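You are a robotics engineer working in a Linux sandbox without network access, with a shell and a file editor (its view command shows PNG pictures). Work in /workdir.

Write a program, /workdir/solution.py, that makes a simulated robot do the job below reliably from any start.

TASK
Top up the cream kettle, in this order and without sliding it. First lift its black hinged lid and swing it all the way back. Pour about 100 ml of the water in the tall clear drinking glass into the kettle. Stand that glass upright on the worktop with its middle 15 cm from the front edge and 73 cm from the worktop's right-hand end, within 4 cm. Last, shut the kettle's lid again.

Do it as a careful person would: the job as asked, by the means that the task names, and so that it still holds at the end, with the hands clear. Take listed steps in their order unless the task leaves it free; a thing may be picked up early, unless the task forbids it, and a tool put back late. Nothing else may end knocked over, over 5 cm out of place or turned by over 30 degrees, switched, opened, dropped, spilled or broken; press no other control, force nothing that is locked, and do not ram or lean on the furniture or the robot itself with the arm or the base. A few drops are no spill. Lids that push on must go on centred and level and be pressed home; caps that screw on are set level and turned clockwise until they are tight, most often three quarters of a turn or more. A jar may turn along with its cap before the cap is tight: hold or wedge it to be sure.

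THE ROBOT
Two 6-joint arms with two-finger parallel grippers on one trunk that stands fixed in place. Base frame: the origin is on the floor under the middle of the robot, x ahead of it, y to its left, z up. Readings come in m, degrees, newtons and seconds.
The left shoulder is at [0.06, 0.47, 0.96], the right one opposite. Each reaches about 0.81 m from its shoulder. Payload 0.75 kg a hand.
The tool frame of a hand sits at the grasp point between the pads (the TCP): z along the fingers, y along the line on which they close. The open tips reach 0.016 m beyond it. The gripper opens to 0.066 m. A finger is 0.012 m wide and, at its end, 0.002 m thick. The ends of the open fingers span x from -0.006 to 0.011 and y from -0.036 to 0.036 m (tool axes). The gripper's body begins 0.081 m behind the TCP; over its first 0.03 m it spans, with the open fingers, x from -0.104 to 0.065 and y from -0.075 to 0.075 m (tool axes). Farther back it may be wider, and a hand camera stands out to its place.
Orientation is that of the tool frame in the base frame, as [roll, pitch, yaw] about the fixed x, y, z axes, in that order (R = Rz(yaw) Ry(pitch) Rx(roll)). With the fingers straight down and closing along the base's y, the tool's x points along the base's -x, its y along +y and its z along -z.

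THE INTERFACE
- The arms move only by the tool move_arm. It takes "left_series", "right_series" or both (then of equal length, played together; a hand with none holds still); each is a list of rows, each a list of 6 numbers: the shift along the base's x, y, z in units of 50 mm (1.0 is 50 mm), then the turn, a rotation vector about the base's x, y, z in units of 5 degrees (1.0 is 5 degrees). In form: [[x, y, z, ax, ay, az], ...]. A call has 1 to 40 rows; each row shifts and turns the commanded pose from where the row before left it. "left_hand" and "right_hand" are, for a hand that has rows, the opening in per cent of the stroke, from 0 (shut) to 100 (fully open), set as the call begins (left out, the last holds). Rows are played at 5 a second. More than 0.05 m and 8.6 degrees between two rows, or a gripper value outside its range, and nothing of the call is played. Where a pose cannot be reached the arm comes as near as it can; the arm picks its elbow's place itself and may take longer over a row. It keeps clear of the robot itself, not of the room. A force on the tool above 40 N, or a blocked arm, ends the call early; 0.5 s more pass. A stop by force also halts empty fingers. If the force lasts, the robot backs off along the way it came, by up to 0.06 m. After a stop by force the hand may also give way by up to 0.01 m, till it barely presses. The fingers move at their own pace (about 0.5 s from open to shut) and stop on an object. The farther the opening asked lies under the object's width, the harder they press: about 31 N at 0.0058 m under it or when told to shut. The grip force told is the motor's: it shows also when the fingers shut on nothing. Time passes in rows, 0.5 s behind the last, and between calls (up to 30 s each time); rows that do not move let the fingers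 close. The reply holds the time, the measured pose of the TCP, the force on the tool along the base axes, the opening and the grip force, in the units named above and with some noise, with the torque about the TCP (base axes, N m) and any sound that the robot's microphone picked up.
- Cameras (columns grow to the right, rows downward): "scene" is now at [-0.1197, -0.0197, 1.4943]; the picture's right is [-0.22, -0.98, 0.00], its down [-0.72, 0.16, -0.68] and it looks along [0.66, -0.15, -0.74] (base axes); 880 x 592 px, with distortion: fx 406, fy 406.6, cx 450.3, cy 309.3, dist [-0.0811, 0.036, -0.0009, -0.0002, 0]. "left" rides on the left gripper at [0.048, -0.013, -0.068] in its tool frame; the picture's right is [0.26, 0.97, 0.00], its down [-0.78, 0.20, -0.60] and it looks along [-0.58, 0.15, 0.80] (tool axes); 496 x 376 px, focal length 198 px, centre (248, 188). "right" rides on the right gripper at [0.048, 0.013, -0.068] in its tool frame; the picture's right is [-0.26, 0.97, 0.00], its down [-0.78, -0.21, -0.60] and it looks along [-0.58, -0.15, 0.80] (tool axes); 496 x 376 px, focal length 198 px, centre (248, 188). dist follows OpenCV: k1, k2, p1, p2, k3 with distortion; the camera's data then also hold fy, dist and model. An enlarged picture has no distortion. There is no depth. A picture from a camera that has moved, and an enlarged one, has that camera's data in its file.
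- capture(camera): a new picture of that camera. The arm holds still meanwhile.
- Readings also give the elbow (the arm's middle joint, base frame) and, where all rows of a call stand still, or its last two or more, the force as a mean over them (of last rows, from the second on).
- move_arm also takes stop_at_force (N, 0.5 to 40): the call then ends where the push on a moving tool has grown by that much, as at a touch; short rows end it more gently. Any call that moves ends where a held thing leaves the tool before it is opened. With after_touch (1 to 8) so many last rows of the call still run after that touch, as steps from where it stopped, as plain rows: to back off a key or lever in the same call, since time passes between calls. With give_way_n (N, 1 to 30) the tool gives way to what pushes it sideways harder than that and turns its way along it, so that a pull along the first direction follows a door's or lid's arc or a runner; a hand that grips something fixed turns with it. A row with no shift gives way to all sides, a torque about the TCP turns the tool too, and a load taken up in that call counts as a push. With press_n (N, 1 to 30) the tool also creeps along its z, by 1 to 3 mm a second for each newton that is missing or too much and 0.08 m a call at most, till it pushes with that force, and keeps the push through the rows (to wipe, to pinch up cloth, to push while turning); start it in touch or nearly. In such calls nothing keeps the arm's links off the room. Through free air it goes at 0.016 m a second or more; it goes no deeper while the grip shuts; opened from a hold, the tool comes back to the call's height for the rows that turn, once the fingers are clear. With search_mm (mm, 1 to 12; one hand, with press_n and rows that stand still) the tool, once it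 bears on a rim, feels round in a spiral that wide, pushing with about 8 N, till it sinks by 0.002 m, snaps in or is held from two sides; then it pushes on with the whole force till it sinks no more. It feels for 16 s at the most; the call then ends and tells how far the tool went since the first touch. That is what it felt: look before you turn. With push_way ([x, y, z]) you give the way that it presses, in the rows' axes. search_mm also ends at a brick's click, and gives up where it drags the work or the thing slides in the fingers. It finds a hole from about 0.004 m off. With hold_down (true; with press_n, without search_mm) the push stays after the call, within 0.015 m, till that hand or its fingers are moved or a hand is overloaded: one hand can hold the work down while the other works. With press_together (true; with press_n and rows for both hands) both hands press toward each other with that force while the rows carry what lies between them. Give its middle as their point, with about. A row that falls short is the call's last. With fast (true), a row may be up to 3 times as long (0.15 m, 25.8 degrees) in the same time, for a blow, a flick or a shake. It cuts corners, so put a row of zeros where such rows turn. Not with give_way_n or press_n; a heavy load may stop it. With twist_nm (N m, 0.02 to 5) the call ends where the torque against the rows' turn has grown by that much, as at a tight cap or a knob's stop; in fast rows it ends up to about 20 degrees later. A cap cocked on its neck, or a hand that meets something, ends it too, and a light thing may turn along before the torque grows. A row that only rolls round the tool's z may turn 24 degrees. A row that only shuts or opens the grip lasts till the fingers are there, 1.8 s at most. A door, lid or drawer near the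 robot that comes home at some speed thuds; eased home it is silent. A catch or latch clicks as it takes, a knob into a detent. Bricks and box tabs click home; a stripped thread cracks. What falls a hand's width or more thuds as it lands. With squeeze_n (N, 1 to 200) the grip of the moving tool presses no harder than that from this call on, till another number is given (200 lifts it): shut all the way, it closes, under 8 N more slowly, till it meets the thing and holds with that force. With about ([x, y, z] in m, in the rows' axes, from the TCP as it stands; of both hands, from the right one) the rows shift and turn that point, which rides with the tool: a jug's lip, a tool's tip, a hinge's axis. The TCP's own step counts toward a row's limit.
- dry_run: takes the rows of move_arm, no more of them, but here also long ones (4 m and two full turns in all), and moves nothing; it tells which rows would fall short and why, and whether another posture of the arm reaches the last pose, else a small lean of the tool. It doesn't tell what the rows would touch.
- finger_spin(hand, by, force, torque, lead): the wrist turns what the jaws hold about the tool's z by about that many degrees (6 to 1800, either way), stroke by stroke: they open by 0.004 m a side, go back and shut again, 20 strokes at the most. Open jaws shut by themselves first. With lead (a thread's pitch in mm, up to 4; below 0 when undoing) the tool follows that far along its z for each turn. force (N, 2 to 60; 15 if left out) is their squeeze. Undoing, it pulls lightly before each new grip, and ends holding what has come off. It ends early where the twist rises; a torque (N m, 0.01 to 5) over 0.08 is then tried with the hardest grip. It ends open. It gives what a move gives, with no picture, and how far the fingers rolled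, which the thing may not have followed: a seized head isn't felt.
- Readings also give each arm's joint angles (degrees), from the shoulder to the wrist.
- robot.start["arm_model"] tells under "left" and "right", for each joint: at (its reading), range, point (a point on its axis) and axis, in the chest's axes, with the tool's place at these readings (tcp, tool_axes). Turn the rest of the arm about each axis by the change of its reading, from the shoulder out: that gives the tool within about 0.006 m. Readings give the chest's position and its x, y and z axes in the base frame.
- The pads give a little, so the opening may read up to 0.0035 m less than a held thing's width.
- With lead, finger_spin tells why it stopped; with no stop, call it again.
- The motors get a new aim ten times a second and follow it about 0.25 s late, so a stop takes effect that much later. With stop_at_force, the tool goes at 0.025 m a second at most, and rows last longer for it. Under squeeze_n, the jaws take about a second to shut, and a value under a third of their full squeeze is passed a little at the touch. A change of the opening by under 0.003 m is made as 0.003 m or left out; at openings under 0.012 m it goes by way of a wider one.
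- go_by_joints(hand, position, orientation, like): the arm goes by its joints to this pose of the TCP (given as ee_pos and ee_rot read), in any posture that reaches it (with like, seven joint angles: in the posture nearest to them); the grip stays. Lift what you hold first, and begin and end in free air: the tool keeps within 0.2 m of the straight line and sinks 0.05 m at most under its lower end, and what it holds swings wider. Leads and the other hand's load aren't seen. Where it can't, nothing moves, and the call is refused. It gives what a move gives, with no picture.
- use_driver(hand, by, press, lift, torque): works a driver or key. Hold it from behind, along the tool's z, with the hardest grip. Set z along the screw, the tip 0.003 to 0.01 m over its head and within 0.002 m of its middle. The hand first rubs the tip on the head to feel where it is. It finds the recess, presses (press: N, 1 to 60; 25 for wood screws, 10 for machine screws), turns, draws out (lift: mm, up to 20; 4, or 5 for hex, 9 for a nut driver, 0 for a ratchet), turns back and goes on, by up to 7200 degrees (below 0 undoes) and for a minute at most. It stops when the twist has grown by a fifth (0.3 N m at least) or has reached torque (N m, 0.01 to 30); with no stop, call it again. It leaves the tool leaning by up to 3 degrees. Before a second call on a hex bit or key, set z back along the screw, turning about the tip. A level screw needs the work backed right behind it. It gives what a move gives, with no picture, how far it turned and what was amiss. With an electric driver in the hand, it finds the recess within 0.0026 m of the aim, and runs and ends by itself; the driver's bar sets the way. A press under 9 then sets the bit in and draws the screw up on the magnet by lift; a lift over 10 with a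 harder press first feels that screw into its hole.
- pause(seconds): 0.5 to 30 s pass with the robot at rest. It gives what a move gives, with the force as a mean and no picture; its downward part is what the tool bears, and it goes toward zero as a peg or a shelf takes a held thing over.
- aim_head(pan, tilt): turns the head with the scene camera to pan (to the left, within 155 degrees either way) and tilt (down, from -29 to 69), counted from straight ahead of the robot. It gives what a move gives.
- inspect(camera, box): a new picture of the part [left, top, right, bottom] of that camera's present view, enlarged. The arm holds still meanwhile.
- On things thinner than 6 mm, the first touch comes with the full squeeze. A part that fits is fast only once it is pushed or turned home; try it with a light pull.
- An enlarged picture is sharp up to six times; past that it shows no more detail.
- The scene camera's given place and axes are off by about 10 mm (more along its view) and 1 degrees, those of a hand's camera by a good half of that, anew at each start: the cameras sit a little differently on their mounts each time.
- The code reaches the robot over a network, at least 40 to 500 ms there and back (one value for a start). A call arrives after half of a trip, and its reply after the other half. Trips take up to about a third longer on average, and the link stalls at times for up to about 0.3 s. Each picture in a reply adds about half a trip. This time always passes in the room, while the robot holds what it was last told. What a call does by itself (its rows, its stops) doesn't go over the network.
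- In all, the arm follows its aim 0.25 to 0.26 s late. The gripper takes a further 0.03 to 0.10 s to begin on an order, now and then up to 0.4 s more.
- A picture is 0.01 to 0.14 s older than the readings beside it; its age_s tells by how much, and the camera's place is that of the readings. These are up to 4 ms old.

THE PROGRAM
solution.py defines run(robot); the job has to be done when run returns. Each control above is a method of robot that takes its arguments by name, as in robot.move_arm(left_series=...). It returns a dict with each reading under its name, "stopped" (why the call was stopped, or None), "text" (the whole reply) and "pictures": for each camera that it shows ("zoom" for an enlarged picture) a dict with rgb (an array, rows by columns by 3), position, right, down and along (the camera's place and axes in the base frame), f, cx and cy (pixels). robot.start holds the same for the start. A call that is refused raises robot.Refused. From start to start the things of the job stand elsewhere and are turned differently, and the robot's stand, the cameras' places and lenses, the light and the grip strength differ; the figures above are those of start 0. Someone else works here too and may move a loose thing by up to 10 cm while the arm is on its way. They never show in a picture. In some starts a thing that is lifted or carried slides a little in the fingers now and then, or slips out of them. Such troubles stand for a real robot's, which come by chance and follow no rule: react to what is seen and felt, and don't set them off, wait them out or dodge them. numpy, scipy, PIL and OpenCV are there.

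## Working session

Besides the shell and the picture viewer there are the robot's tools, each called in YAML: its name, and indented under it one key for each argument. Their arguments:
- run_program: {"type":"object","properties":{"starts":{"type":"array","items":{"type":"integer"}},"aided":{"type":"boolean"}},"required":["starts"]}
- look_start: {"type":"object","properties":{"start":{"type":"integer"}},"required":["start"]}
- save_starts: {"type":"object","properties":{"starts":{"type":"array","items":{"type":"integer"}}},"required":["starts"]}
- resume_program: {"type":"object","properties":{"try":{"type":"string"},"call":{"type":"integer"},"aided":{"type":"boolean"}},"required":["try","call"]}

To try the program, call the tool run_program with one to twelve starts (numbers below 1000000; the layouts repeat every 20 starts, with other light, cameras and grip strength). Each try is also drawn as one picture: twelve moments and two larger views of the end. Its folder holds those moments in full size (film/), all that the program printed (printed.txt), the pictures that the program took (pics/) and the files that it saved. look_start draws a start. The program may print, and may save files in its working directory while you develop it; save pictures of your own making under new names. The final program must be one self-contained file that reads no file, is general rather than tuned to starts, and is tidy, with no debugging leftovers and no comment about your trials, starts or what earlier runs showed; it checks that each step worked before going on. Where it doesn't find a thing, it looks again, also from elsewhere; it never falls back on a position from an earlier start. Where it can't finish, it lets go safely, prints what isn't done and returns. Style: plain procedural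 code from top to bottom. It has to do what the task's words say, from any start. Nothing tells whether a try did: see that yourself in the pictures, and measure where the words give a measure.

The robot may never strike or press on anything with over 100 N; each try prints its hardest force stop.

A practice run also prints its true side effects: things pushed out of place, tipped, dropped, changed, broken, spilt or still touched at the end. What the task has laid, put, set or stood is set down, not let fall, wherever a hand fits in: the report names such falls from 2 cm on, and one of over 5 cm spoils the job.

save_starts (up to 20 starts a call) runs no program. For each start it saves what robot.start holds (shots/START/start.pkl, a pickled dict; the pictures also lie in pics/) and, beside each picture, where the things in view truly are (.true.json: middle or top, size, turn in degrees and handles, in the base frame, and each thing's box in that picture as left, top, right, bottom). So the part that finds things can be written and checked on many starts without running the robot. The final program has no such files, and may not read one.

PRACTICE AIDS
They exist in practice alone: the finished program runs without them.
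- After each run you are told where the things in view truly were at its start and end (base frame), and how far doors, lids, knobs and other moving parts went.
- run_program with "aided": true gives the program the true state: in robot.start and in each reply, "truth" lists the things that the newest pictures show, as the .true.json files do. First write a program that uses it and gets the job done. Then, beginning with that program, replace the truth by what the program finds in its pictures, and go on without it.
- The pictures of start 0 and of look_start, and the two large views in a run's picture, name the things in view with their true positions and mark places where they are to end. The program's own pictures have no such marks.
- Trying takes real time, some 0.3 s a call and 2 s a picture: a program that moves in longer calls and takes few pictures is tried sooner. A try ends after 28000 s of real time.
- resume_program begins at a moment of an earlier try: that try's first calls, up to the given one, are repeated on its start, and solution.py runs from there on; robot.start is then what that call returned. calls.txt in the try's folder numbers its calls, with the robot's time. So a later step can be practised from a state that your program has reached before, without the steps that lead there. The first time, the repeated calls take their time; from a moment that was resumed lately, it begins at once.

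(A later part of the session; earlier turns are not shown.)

View /workdir/pics/z.png

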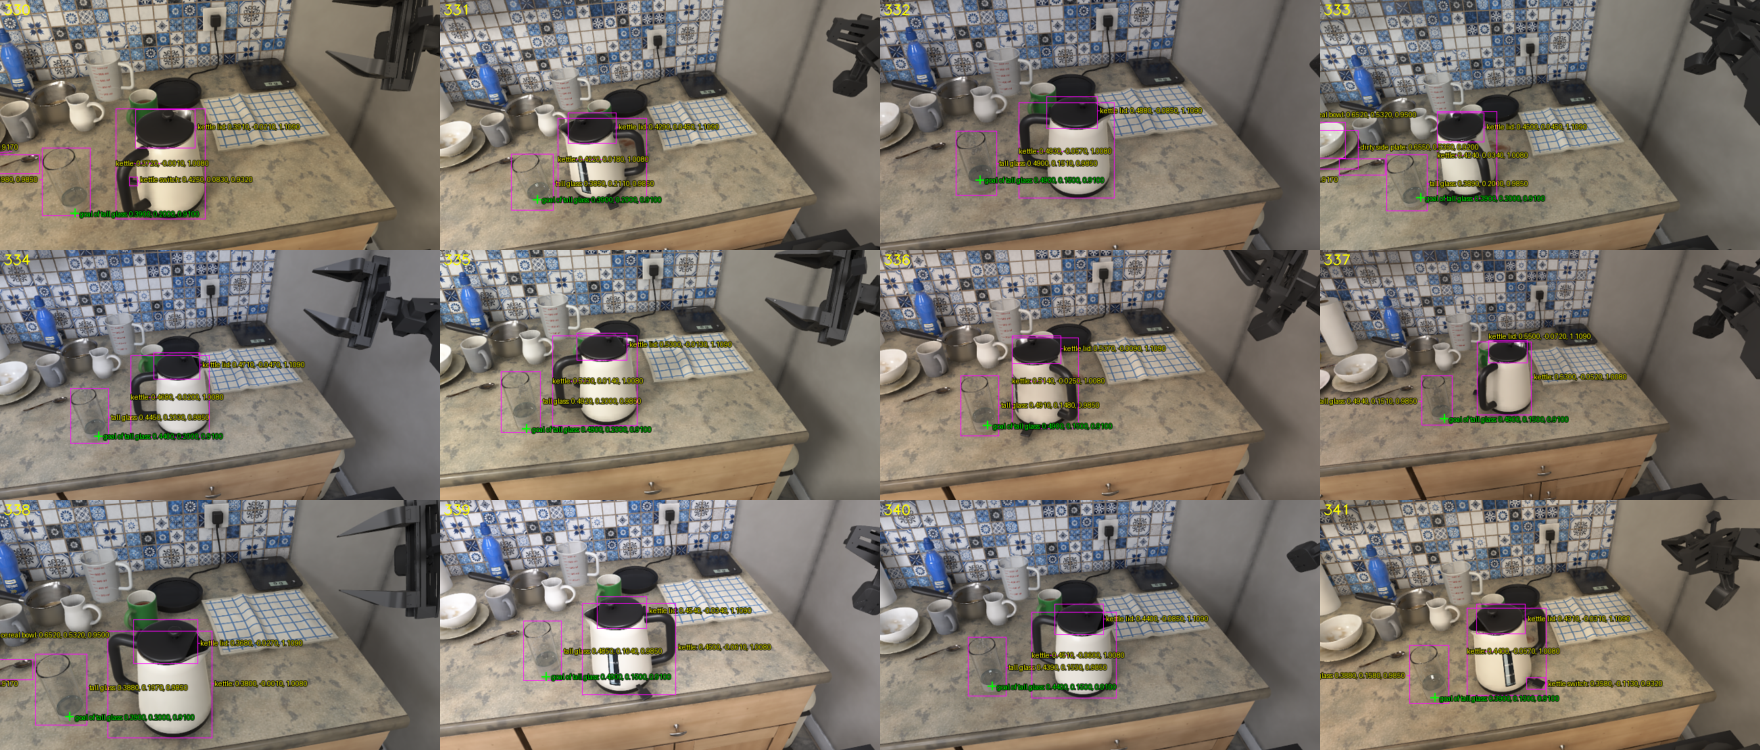

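run_program:
  starts: [342,343,344,345,346,347,348,349,350,351,352,353]

```text
start 342: the program ran to its end; ended at 275 s after 132 calls; force stops 0; side effects: none; picture: runs/046_start342/film.png
truly, at the start (base frame, m): kettle lid middle [0.423, 0.02, 1.109], turned to -0.0 degrees (shut 0.0, open 82.0); tall glass middle [0.411, -0.327, 0.985], turned -132.0 degrees; kettle middle [0.449, 0.008, 1.008], turned -24.0 degrees; deep worktop top [0.62, 0.17, 0.91], turned -90.0 degrees; dirty teaspoon middle [0.55, 0.39, 0.917], turned -78.0 degrees; dirty cereal bowl middle [0.652, 0.532, 0.95], turned -90.0 degrees; dirty side plate middle [0.655, 0.535, 0.92], turned -50.0 degrees; dirty mug middle [0.665, 0.375, 0.957], turned -140.0 degrees; dish towel middle [0.645, -0.322, 0.914], its own corners [[0.511, -0.16, 0.913], [0.521, -0.494, 0.913], [0.779, -0.483, 0.913], [0.767, -0.149, 0.914]], 99% lying open; cutlery drawer middle [0.443, 0.584, 0.748], slid to 0.0 (shut 0.0, open 0.4)
truly, at the end (base frame, m): kettle lid middle [0.424, 0.019, 1.109], turned to -0.0 degrees (shut 0.0, open 82.0); tall glass middle [0.393, 0.203, 0.985], turned -68.0 degrees; kettle middle [0.449, 0.007, 1.008], turned -25.0 degrees; deep worktop top [0.62, 0.17, 0.91], turned -90.0 degrees
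truly, parts that move: kettle lid turns from 0 (shut) to 82 (open) degrees: -0 at the start, -0 to 82 on the way, -0 at the end; cutlery drawer slides from 0 (shut) to 400 (open) mm: 0 at the start, 0 to 0 on the way, 0 at the end; kettle switch turns from 0 (shut) to 14 (open) degrees: -0 at the start, -0 to -0 on the way, 0 at the end; tea drawer slides from 0 (shut) to 400 (open) mm: 0 at the start, 0 to 0 on the way, 0 at the end; kitchen scale tare button slides from 0 (shut) to 2 (open) mm: -0 at the start, -0 to -0 on the way, -0 at the end
Done: 99 ml poured.

start 343: the program ran to its end; ended at 275 s after 167 calls; force stops 0; side effects: none; picture: runs/046_start343/film.png
truly, at the start (base frame, m): kettle lid middle [0.498, -0.052, 1.109], turned to -0.0 degrees (shut 0.0, open 82.0); tall glass middle [0.461, -0.372, 0.985], turned -24.0 degrees; kettle middle [0.471, -0.059, 1.008], turned -165.0 degrees; deep worktop top [0.72, 0.12, 0.91], turned -90.0 degrees
truly, at the end (base frame, m): kettle lid middle [0.496, -0.051, 1.109], turned to -0.0 degrees (shut 0.0, open 82.0); tall glass middle [0.495, 0.151, 0.985], turned 75.0 degrees; kettle middle [0.469, -0.058, 1.008], turned -164.0 degrees; deep worktop top [0.72, 0.12, 0.91], turned -90.0 degrees
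truly, parts that move: kettle lid turns from 0 (shut) to 82 (open) degrees: -0 at the start, -0 to 82 on the way, -0 at the end; kettle switch turns from 0 (shut) to 14 (open) degrees: -0 at the start, -0 to -0 on the way, 0 at the end; tea drawer slides from 0 (shut) to 400 (open) mm: 0 at the start, 0 to 0 on the way, 0 at the end; cutlery drawer slides from 0 (shut) to 400 (open) mm: 0 at the start, 0 to 0 on the way, 0 at the end
Done: 89 ml poured.

start 344: the program ran to its end; ended at 350 s after 164 calls; force stops 0; side effects: none; picture: runs/046_start344/film.png
truly, at the start (base frame, m): kettle lid middle [0.361, -0.028, 1.109], turned to -0.0 degrees (shut 0.0, open 82.0); tall glass middle [0.358, -0.194, 0.985], turned -79.0 degrees; kettle middle [0.386, -0.016, 1.008], turned 27.0 degrees; deep worktop top [0.62, 0.17, 0.91], turned -90.0 degrees; dirty teaspoon middle [0.55, 0.39, 0.917], turned -78.0 degrees; dirty cereal bowl middle [0.652, 0.532, 0.95], turned -90.0 degrees; dirty side plate middle [0.655, 0.535, 0.92], turned -50.0 degrees; dirty mug middle [0.665, 0.375, 0.957], turned -140.0 degrees; dish towel middle [0.645, -0.322, 0.914], its own corners [[0.511, -0.16, 0.913], [0.521, -0.494, 0.913], [0.779, -0.483, 0.913], [0.767, -0.149, 0.914]], 99% lying open; cutlery drawer middle [0.443, 0.584, 0.748], slid to 0.0 (shut 0.0, open 0.4)
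truly, at the end (base frame, m): kettle lid middle [0.364, -0.027, 1.109], turned to -0.0 degrees (shut 0.0, open 82.0); tall glass middle [0.393, 0.199, 0.985], turned -46.0 degrees; kettle middle [0.39, -0.017, 1.008], turned 22.0 degrees; deep worktop top [0.62, 0.17, 0.91], turned -90.0 degrees
truly, parts that move: kettle lid turns from 0 (shut) to 82 (open) degrees: -0 at the start, -0 to 82 on the way, -0 at the end; cutlery drawer slides from 0 (shut) to 400 (open) mm: 0 at the start, 0 to 0 on the way, 0 at the end; tea drawer slides from 0 (shut) to 400 (open) mm: 0 at the start, 0 to 0 on the way, 0 at the end; kettle switch turns from 0 (shut) to 14 (open) degrees: 0 at the start, 0 to 0 on the way, 0 at the end
Done: 110 ml poured.

start 345: the program ran to its end; ended at 225 s after 128 calls; force stops 0; side effects: none; picture: runs/046_start345/film.png
truly, at the start (base frame, m): kettle lid middle [0.454, -0.046, 1.109], turned to -0.0 degrees (shut 0.0, open 82.0); tall glass middle [0.421, -0.308, 0.985], turned 40.0 degrees; kettle middle [0.446, -0.073, 1.008], turned -107.0 degrees; deep worktop top [0.67, 0.12, 0.91], turned -90.0 degrees; dirty teaspoon middle [0.6, 0.34, 0.917], turned -78.0 degrees
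truly, at the end (base frame, m): kettle lid middle [0.455, -0.046, 1.109], turned to -0.0 degrees (shut 0.0, open 82.0); tall glass middle [0.436, 0.162, 0.985], turned 63.0 degrees; kettle middle [0.446, -0.073, 1.008], turned -108.0 degrees; deep worktop top [0.67, 0.12, 0.91], turned -90.0 degrees
truly, parts that move: kettle lid turns from 0 (shut) to 82 (open) degrees: -0 at the start, -0 to 81.8 on the way, -0 at the end; kettle switch turns from 0 (shut) to 14 (open) degrees: -0 at the start, -0 to -0 on the way, 0 at the end; tea drawer slides from 0 (shut) to 400 (open) mm: 0 at the start, 0 to 0 on the way, 0 at the end; cutlery drawer slides from 0 (shut) to 400 (open) mm: 0 at the start, 0 to 0 on the way, 0 at the end
Done: 96 ml poured.

start 346: the program ran to its end; ended at 353 s after 166 calls; force stops 0; side effects: none; picture: runs/046_start346/film.png
truly, at the start (base frame, m): kettle lid middle [0.473, -0.065, 1.109], turned to -0.0 degrees (shut 0.0, open 82.0); tall glass middle [0.509, -0.27, 0.985], turned 173.0 degrees; kettle middle [0.499, -0.056, 1.008], turned 21.0 degrees; deep worktop top [0.72, 0.12, 0.91], turned -90.0 degrees
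truly, at the end (base frame, m): kettle lid middle [0.474, -0.066, 1.109], turned to -0.0 degrees (shut 0.0, open 82.0); tall glass middle [0.49, 0.15, 0.985], turned -142.0 degrees; kettle middle [0.501, -0.056, 1.008], turned 21.0 degrees; deep worktop top [0.72, 0.12, 0.91], turned -90.0 degrees
truly, parts that move: kettle lid turns from 0 (shut) to 82 (open) degrees: -0 at the start, -0 to 82 on the way, -0 at the end; tea drawer slides from 0 (shut) to 400 (open) mm: 0 at the start, 0 to 0 on the way, 0 at the end; kettle switch turns from 0 (shut) to 14 (open) degrees: 0 at the start, 0 to 0 on the way, 0 at the end; cutlery drawer slides from 0 (shut) to 400 (open) mm: 0 at the start, 0 to 0 on the way, 0 at the end
Done: 108 ml poured.

start 347: the program ran to its end; ended at 307 s after 158 calls; force stops 0; side effects: none; picture: runs/046_start347/film.png
truly, at the start (base frame, m): kettle lid middle [0.325, -0.091, 1.109], turned to -0.0 degrees (shut 0.0, open 82.0); tall glass middle [0.369, -0.283, 0.985], turned 127.0 degrees; kettle middle [0.325, -0.063, 1.008], turned 92.0 degrees; deep worktop top [0.62, 0.12, 0.91], turned -90.0 degrees; dirty teaspoon middle [0.55, 0.34, 0.917], turned -78.0 degrees; dirty cereal bowl middle [0.652, 0.482, 0.95], turned -90.0 degrees; dirty side plate middle [0.655, 0.485, 0.92], turned -50.0 degrees; dish towel middle [0.645, -0.372, 0.914], its own corners [[0.511, -0.21, 0.913], [0.521, -0.544, 0.913], [0.779, -0.533, 0.913], [0.767, -0.199, 0.914]], 99% lying open; cutlery drawer middle [0.443, 0.534, 0.748], slid to 0.0 (shut 0.0, open 0.4); dirty mug middle [0.665, 0.325, 0.957], turned -140.0 degrees
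truly, at the end (base frame, m): kettle lid middle [0.327, -0.089, 1.109], turned to -0.0 degrees (shut 0.0, open 82.0); tall glass middle [0.389, 0.151, 0.985], turned -130.0 degrees; kettle middle [0.326, -0.061, 1.008], turned 94.0 degrees; deep worktop top [0.62, 0.12, 0.91], turned -90.0 degrees; dirty cereal bowl middle [0.652, 0.482, 0.95], turned -90.0 degrees
truly, parts that move: kettle lid turns from 0 (shut) to 82 (open) degrees: -0 at the start, -0 to 82 on the way, -0 at the end; cutlery drawer slides from 0 (shut) to 400 (open) mm: 0 at the start, 0 to 0 on the way, 0 at the end; kettle switch turns from 0 (shut) to 14 (open) degrees: -0 at the start, -0 to -0 on the way, 0 at the end; tea drawer slides from 0 (shut) to 400 (open) mm: 0 at the start, 0 to 0 on the way, 0 at the end
Done: 101 ml poured.

start 348: the program ran to its end; ended at 464 s after 281 calls; force stops 0; side effects: none; picture: runs/046_start348/film.png
truly, at the start (base frame, m): kettle lid middle [0.407, -0.102, 1.109], turned to -0.0 degrees (shut 0.0, open 82.0); tall glass middle [0.474, -0.349, 0.985], turned 32.0 degrees; kettle middle [0.433, -0.093, 1.008], turned 20.0 degrees; deep worktop top [0.67, 0.07, 0.91], turned -90.0 degrees; dirty teaspoon middle [0.6, 0.29, 0.917], turned -78.0 degrees
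truly, at the end (base frame, m): kettle lid middle [0.407, -0.103, 1.109], turned to -0.0 degrees (shut 0.0, open 82.0); tall glass middle [0.443, 0.113, 0.985], turned 72.0 degrees; kettle middle [0.434, -0.093, 1.008], turned 21.0 degrees; deep worktop top [0.67, 0.07, 0.91], turned -90.0 degrees
truly, parts that move: kettle lid turns from 0 (shut) to 82 (open) degrees: -0 at the start, -0 to 82 on the way, -0 at the end; tea drawer slides from 0 (shut) to 400 (open) mm: 0 at the start, 0 to 0 on the way, 0 at the end; kettle switch turns from 0 (shut) to 14 (open) degrees: 0 at the start, 0 to 0 on the way, 0 at the end; kitchen scale tare button slides from 0 (shut) to 2 (open) mm: -0 at the start, -0 to -0 on the way, -0 at the end; cutlery drawer slides from 0 (shut) to 400 (open) mm: 0 at the start, 0 to 0 on the way, 0 at the end
Trying again: the glass has slid in the fingers.
Done: 101 ml poured.

start 349: the program ran to its end; ended at 271 s after 137 calls; force stops 0; side effects: none; picture: runs/046_start349/film.png
truly, at the start (base frame, m): kettle lid middle [0.352, -0.121, 1.109], turned to -0.0 degrees (shut 0.0, open 82.0); tall glass middle [0.337, -0.304, 0.985], turned 91.0 degrees; kettle middle [0.379, -0.113, 1.008], turned 19.0 degrees; deep worktop top [0.62, 0.12, 0.91], turned -90.0 degrees; dirty teaspoon middle [0.55, 0.34, 0.917], turned -78.0 degrees; dirty cereal bowl middle [0.652, 0.482, 0.95], turned -90.0 degrees; dirty side plate middle [0.655, 0.485, 0.92], turned -50.0 degrees; dish towel middle [0.645, -0.372, 0.914], its own corners [[0.511, -0.21, 0.913], [0.521, -0.544, 0.913], [0.779, -0.533, 0.913], [0.767, -0.199, 0.914]], 99% lying open; cutlery drawer middle [0.443, 0.534, 0.748], slid to 0.0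 (shut 0.0, open 0.4); dirty mug middle [0.665, 0.325, 0.957], turned -140.0 degrees
truly, at the end (base frame, m): kettle lid middle [0.352, -0.122, 1.109], turned to -0.0 degrees (shut 0.0, open 82.0); tall glass middle [0.395, 0.152, 0.985], turned 136.0 degrees; kettle middle [0.379, -0.113, 1.008], turned 20.0 degrees; deep worktop top [0.62, 0.12, 0.91], turned -90.0 degrees; right wall cupboard door middle [0.689, 0.433, 1.752], turned to 0.0 degrees (shut 0.0, open 100.0)
truly, parts that move: kettle lid turns from 0 (shut) to 82 (open) degrees: -0 at the start, -0 to 81.9 on the way, -0 at the end; cutlery drawer slides from 0 (shut) to 400 (open) mm: 0 at the start, 0 to 0 on the way, 0 at the end; tea drawer slides from 0 (shut) to 400 (open) mm: 0 at the start, 0 to 0 on the way, 0 at the end; kettle switch turns from 0 (shut) to 14 (open) degrees: 0 at the start, 0 to 0 on the way, 0 at the end; right wall cupboard door turns from 0 (shut) to 100 (open) degrees: 0 at the start, 0 to 0 on the way, 0 at the end
Done: 92 ml poured.

start 350: the program ran to its end; ended at 286 s after 139 calls; force stops 0; side effects: none; picture: runs/046_start350/film.png
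truly, at the start (base frame, m): kettle lid middle [0.39, -0.022, 1.109], turned to -0.0 degrees (shut 0.0, open 82.0); tall glass middle [0.356, -0.307, 0.985], turned -4.0 degrees; kettle middle [0.372, -0.001, 1.008], turned 133.0 degrees; deep worktop top [0.62, 0.17, 0.91], turned -90.0 degrees; dirty teaspoon middle [0.55, 0.39, 0.917], turned -78.0 degrees; dirty cereal bowl middle [0.652, 0.532, 0.95], turned -90.0 degrees; dirty side plate middle [0.655, 0.535, 0.92], turned -50.0 degrees; dirty mug middle [0.665, 0.375, 0.957], turned -140.0 degrees; dish towel middle [0.645, -0.322, 0.914], its own corners [[0.511, -0.16, 0.913], [0.521, -0.494, 0.913], [0.779, -0.483, 0.913], [0.767, -0.149, 0.914]], 99% lying open; cutlery drawer middle [0.443, 0.584, 0.748], slid to 0.0 (shut 0.0, open 0.4)
truly, at the end (base frame, m): kettle lid middle [0.392, -0.023, 1.109], turned to -0.0 degrees (shut 0.0, open 82.0); tall glass middle [0.388, 0.2, 0.985], turned 64.0 degrees; kettle middle [0.373, -0.002, 1.008], turned 134.0 degrees; deep worktop top [0.62, 0.17, 0.91], turned -90.0 degrees; kettle switch middle [0.426, 0.082, 0.932], turned to 0.0 degrees (shut 0.0, open 14.0); dirty teaspoon middle [0.55, 0.39, 0.917], turned -78.0 degrees
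truly, parts that move: kettle lid turns from 0 (shut) to 82 (open) degrees: -0 at the start, -0 to 82 on the way, -0 at the end; cutlery drawer slides from 0 (shut) to 400 (open) mm: 0 at the start, 0 to 0 on the way, 0 at the end; kettle switch turns from 0 (shut) to 14 (open) degrees: -0 at the start, -0 to -0 on the way, 0 at the end; tea drawer slides from 0 (shut) to 400 (open) mm: 0 at the start, 0 to 0 on the way, 0 at the end
Done: 121 ml poured.

start 351: the program ran to its end; ended at 242 s after 130 calls; force stops 0; side effects: none; picture: runs/046_start351/film.png
truly, at the start (base frame, m): kettle lid middle [0.429, 0.046, 1.109], turned to -0.0 degrees (shut 0.0, open 82.0); tall glass middle [0.396, -0.256, 0.985], turned 114.0 degrees; kettle middle [0.421, 0.019, 1.008], turned -104.0 degrees; deep worktop top [0.62, 0.17, 0.91], turned -90.0 degrees; dirty teaspoon middle [0.55, 0.39, 0.917], turned -78.0 degrees; dirty cereal bowl middle [0.652, 0.532, 0.95], turned -90.0 degrees; dirty side plate middle [0.655, 0.535, 0.92], turned -50.0 degrees; dirty mug middle [0.665, 0.375, 0.957], turned -140.0 degrees; dish towel middle [0.645, -0.322, 0.914], its own corners [[0.511, -0.16, 0.913], [0.521, -0.494, 0.913], [0.779, -0.483, 0.913], [0.767, -0.149, 0.914]], 99% lying open; cutlery drawer middle [0.443, 0.584, 0.748], slid to 0.0 (shut 0.0, open 0.4)
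truly, at the end (base frame, m): kettle lid middle [0.43, 0.047, 1.109], turned to -0.0 degrees (shut 0.0, open 82.0); tall glass middle [0.395, 0.2, 0.985], turned 170.0 degrees; kettle middle [0.423, 0.02, 1.008], turned -105.0 degrees; deep worktop top [0.62, 0.17, 0.91], turned -90.0 degrees
truly, parts that move: kettle lid turns from 0 (shut) to 82 (open) degrees: -0 at the start, -0 to 82 on the way, -0 at the end; cutlery drawer slides from 0 (shut) to 400 (open) mm: 0 at the start, 0 to 0 on the way, 0 at the end; kettle switch turns from 0 (shut) to 14 (open) degrees: -0 at the start, -0 to -0 on the way, 0 at the end; tea drawer slides from 0 (shut) to 400 (open) mm: 0 at the start, 0 to 0 on the way, 0 at the end
Done: 103 ml poured.

start 352: the program ran to its end; ended at 303 s after 167 calls; force stops 0; side effects: none; picture: runs/046_start352/film.png
truly, at the start (base frame, m): kettle lid middle [0.486, -0.086, 1.109], turned to -0.0 degrees (shut 0.0, open 82.0); tall glass middle [0.527, -0.349, 0.985], turned 56.0 degrees; kettle middle [0.492, -0.058, 1.008], turned 79.0 degrees; deep worktop top [0.72, 0.12, 0.91], turned -90.0 degrees
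truly, at the end (base frame, m): kettle lid middle [0.488, -0.084, 1.109], turned to -0.0 degrees (shut 0.0, open 82.0); tall glass middle [0.491, 0.151, 0.985], turned 111.0 degrees; kettle middle [0.493, -0.057, 1.008], turned 81.0 degrees; deep worktop top [0.72, 0.12, 0.91], turned -90.0 degrees
truly, parts that move: kettle lid turns from 0 (shut) to 82 (open) degrees: -0 at the start, -0 to 82 on the way, -0 at the end; tea drawer slides from 0 (shut) to 400 (open) mm: 0 at the start, 0 to 0 on the way, 0 at the end; kettle switch turns from 0 (shut) to 14 (open) degrees: 0 at the start, 0 to 0 on the way, 0 at the end; kitchen scale tare button slides from 0 (shut) to 2 (open) mm: -0 at the start, -0 to -0 on the way, -0 at the end; cutlery drawer slides from 0 (shut) to 400 (open) mm: 0 at the start, 0 to 0 on the way, 0 at the end
Done: 110 ml poured.

start 353: the program ran to its end; ended at 261 s after 129 calls; force stops 0; side effects: none; picture: runs/046_start353/film.png
truly, at the start (base frame, m): kettle lid middle [0.451, 0.044, 1.109], turned to -0.0 degrees (shut 0.0, open 82.0); tall glass middle [0.413, -0.167, 0.985], turned 175.0 degrees; kettle middle [0.425, 0.033, 1.008], turned -156.0 degrees; deep worktop top [0.62, 0.17, 0.91], turned -90.0 degrees; dirty teaspoon middle [0.55, 0.39, 0.917], turned -78.0 degrees; dirty cereal bowl middle [0.652, 0.532, 0.95], turned -90.0 degrees; kettle switch middle [0.364, 0.112, 0.932], turned to -0.0 degrees (shut 0.0, open 14.0); dirty side plate middle [0.655, 0.535, 0.92], turned -50.0 degrees; dirty mug middle [0.665, 0.375, 0.957], turned -140.0 degrees; cutlery drawer middle [0.443, 0.584, 0.748], slid to 0.0 (shut 0.0, open 0.4); dish towel middle [0.645, -0.322, 0.914],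 its own corners [[0.511, -0.16, 0.913], [0.521, -0.494, 0.913], [0.779, -0.483, 0.913], [0.767, -0.149, 0.914]], 99% lying open
truly, at the end (base frame, m): kettle lid middle [0.451, 0.044, 1.109], turned to -0.0 degrees (shut 0.0, open 82.0); tall glass middle [0.389, 0.197, 0.985], turned -128.0 degrees; kettle middle [0.425, 0.033, 1.008], turned -156.0 degrees; deep worktop top [0.62, 0.17, 0.91], turned -90.0 degrees; dirty cereal bowl middle [0.652, 0.532, 0.95], turned -90.0 degrees; dirty teaspoon middle [0.55, 0.39, 0.917], turned -78.0 degrees; dirty side plate middle [0.655, 0.535, 0.92], turned -50.0 degrees; dirty mug middle [0.665, 0.375, 0.957], turned -140.0 degrees
truly, parts that move: kettle lid turns from 0 (shut) to 82 (open) degrees: -0 at the start, -0 to 82 on the way, -0 at the end; kettle switch turns from 0 (shut) to 14 (open) degrees: -0 at the start, -0 to -0 on the way, 0 at the end; cutlery drawer slides from 0 (shut) to 400 (open) mm: 0 at the start, 0 to 0 on the way, 0 at the end; tea drawer slides from 0 (shut) to 400 (open) mm: 0 at the start, 0 to 0 on the way, 0 at the end
Done: 109 ml poured.
```

```bash
cd /workdir && cmp solution.py final_e.py && echo same && wc -l solution.py && ls
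```

```text
same
1611 solution.py
__pycache__
dev
final_a.py
final_b.py
final_c.py
final_d.py
final_e.py
geo.py
pics
runs
shots
solution.py
src
src_v1
src_v2
src_v3
src_v4
src_v5
src_v6
start0
```

```bash
cd /workdir && ls -d */ && ls runs 2>/dev/null | tail -30; find . -maxdepth 2 -name '*046*' | head -20
```

```text
__pycache__/
dev/
pics/
runs/
shots/
src/
src_v1/
src_v2/
src_v3/
src_v4/
src_v5/
src_v6/
start0/
044_start109
044_start139
044_start320
044_start323
044_start83
044_start88
045_start330
045_start331
045_start332
045_start333
045_start334
045_start335
045_start336
045_start337
045_start338
045_start339
045_start340
045_start341
046_start342
046_start343
046_start344
046_start345
046_start346
046_start347
046_start348
046_start349
046_start350
046_start351
046_start352
046_start353
./runs/046_start348
./runs/046_start342
./runs/046_start344
./runs/046_start345
./runs/046_start352
./runs/046_start346
./runs/046_start349
./runs/046_start347
./runs/046_start350
./runs/046_start351
./runs/046_start343
./runs/046_start353
```

```bash
cd /workdir; ls runs/046_start350; cat runs/046_start350/printed.txt; echo; for s in 342 343 344 345 346 347 348 349 351 352 353; do echo "== $s"; cat runs/046_start$s/printed.txt; done
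```

```text
calls.txt
film
film.png
pics
printed.txt
solution.py
Done: 121 ml poured.

== 342
Done: 99 ml poured.
== 343
Done: 89 ml poured.
== 344
Done: 110 ml poured.
== 345
Done: 96 ml poured.
== 346
Done: 108 ml poured.
== 347
Done: 101 ml poured.
== 348
Trying again: the glass has slid in the fingers.
Done: 101 ml poured.
== 349
Done: 92 ml poured.
== 351
Done: 103 ml poured.
== 352
Done: 110 ml poured.
== 353
Done: 109 ml poured.
```

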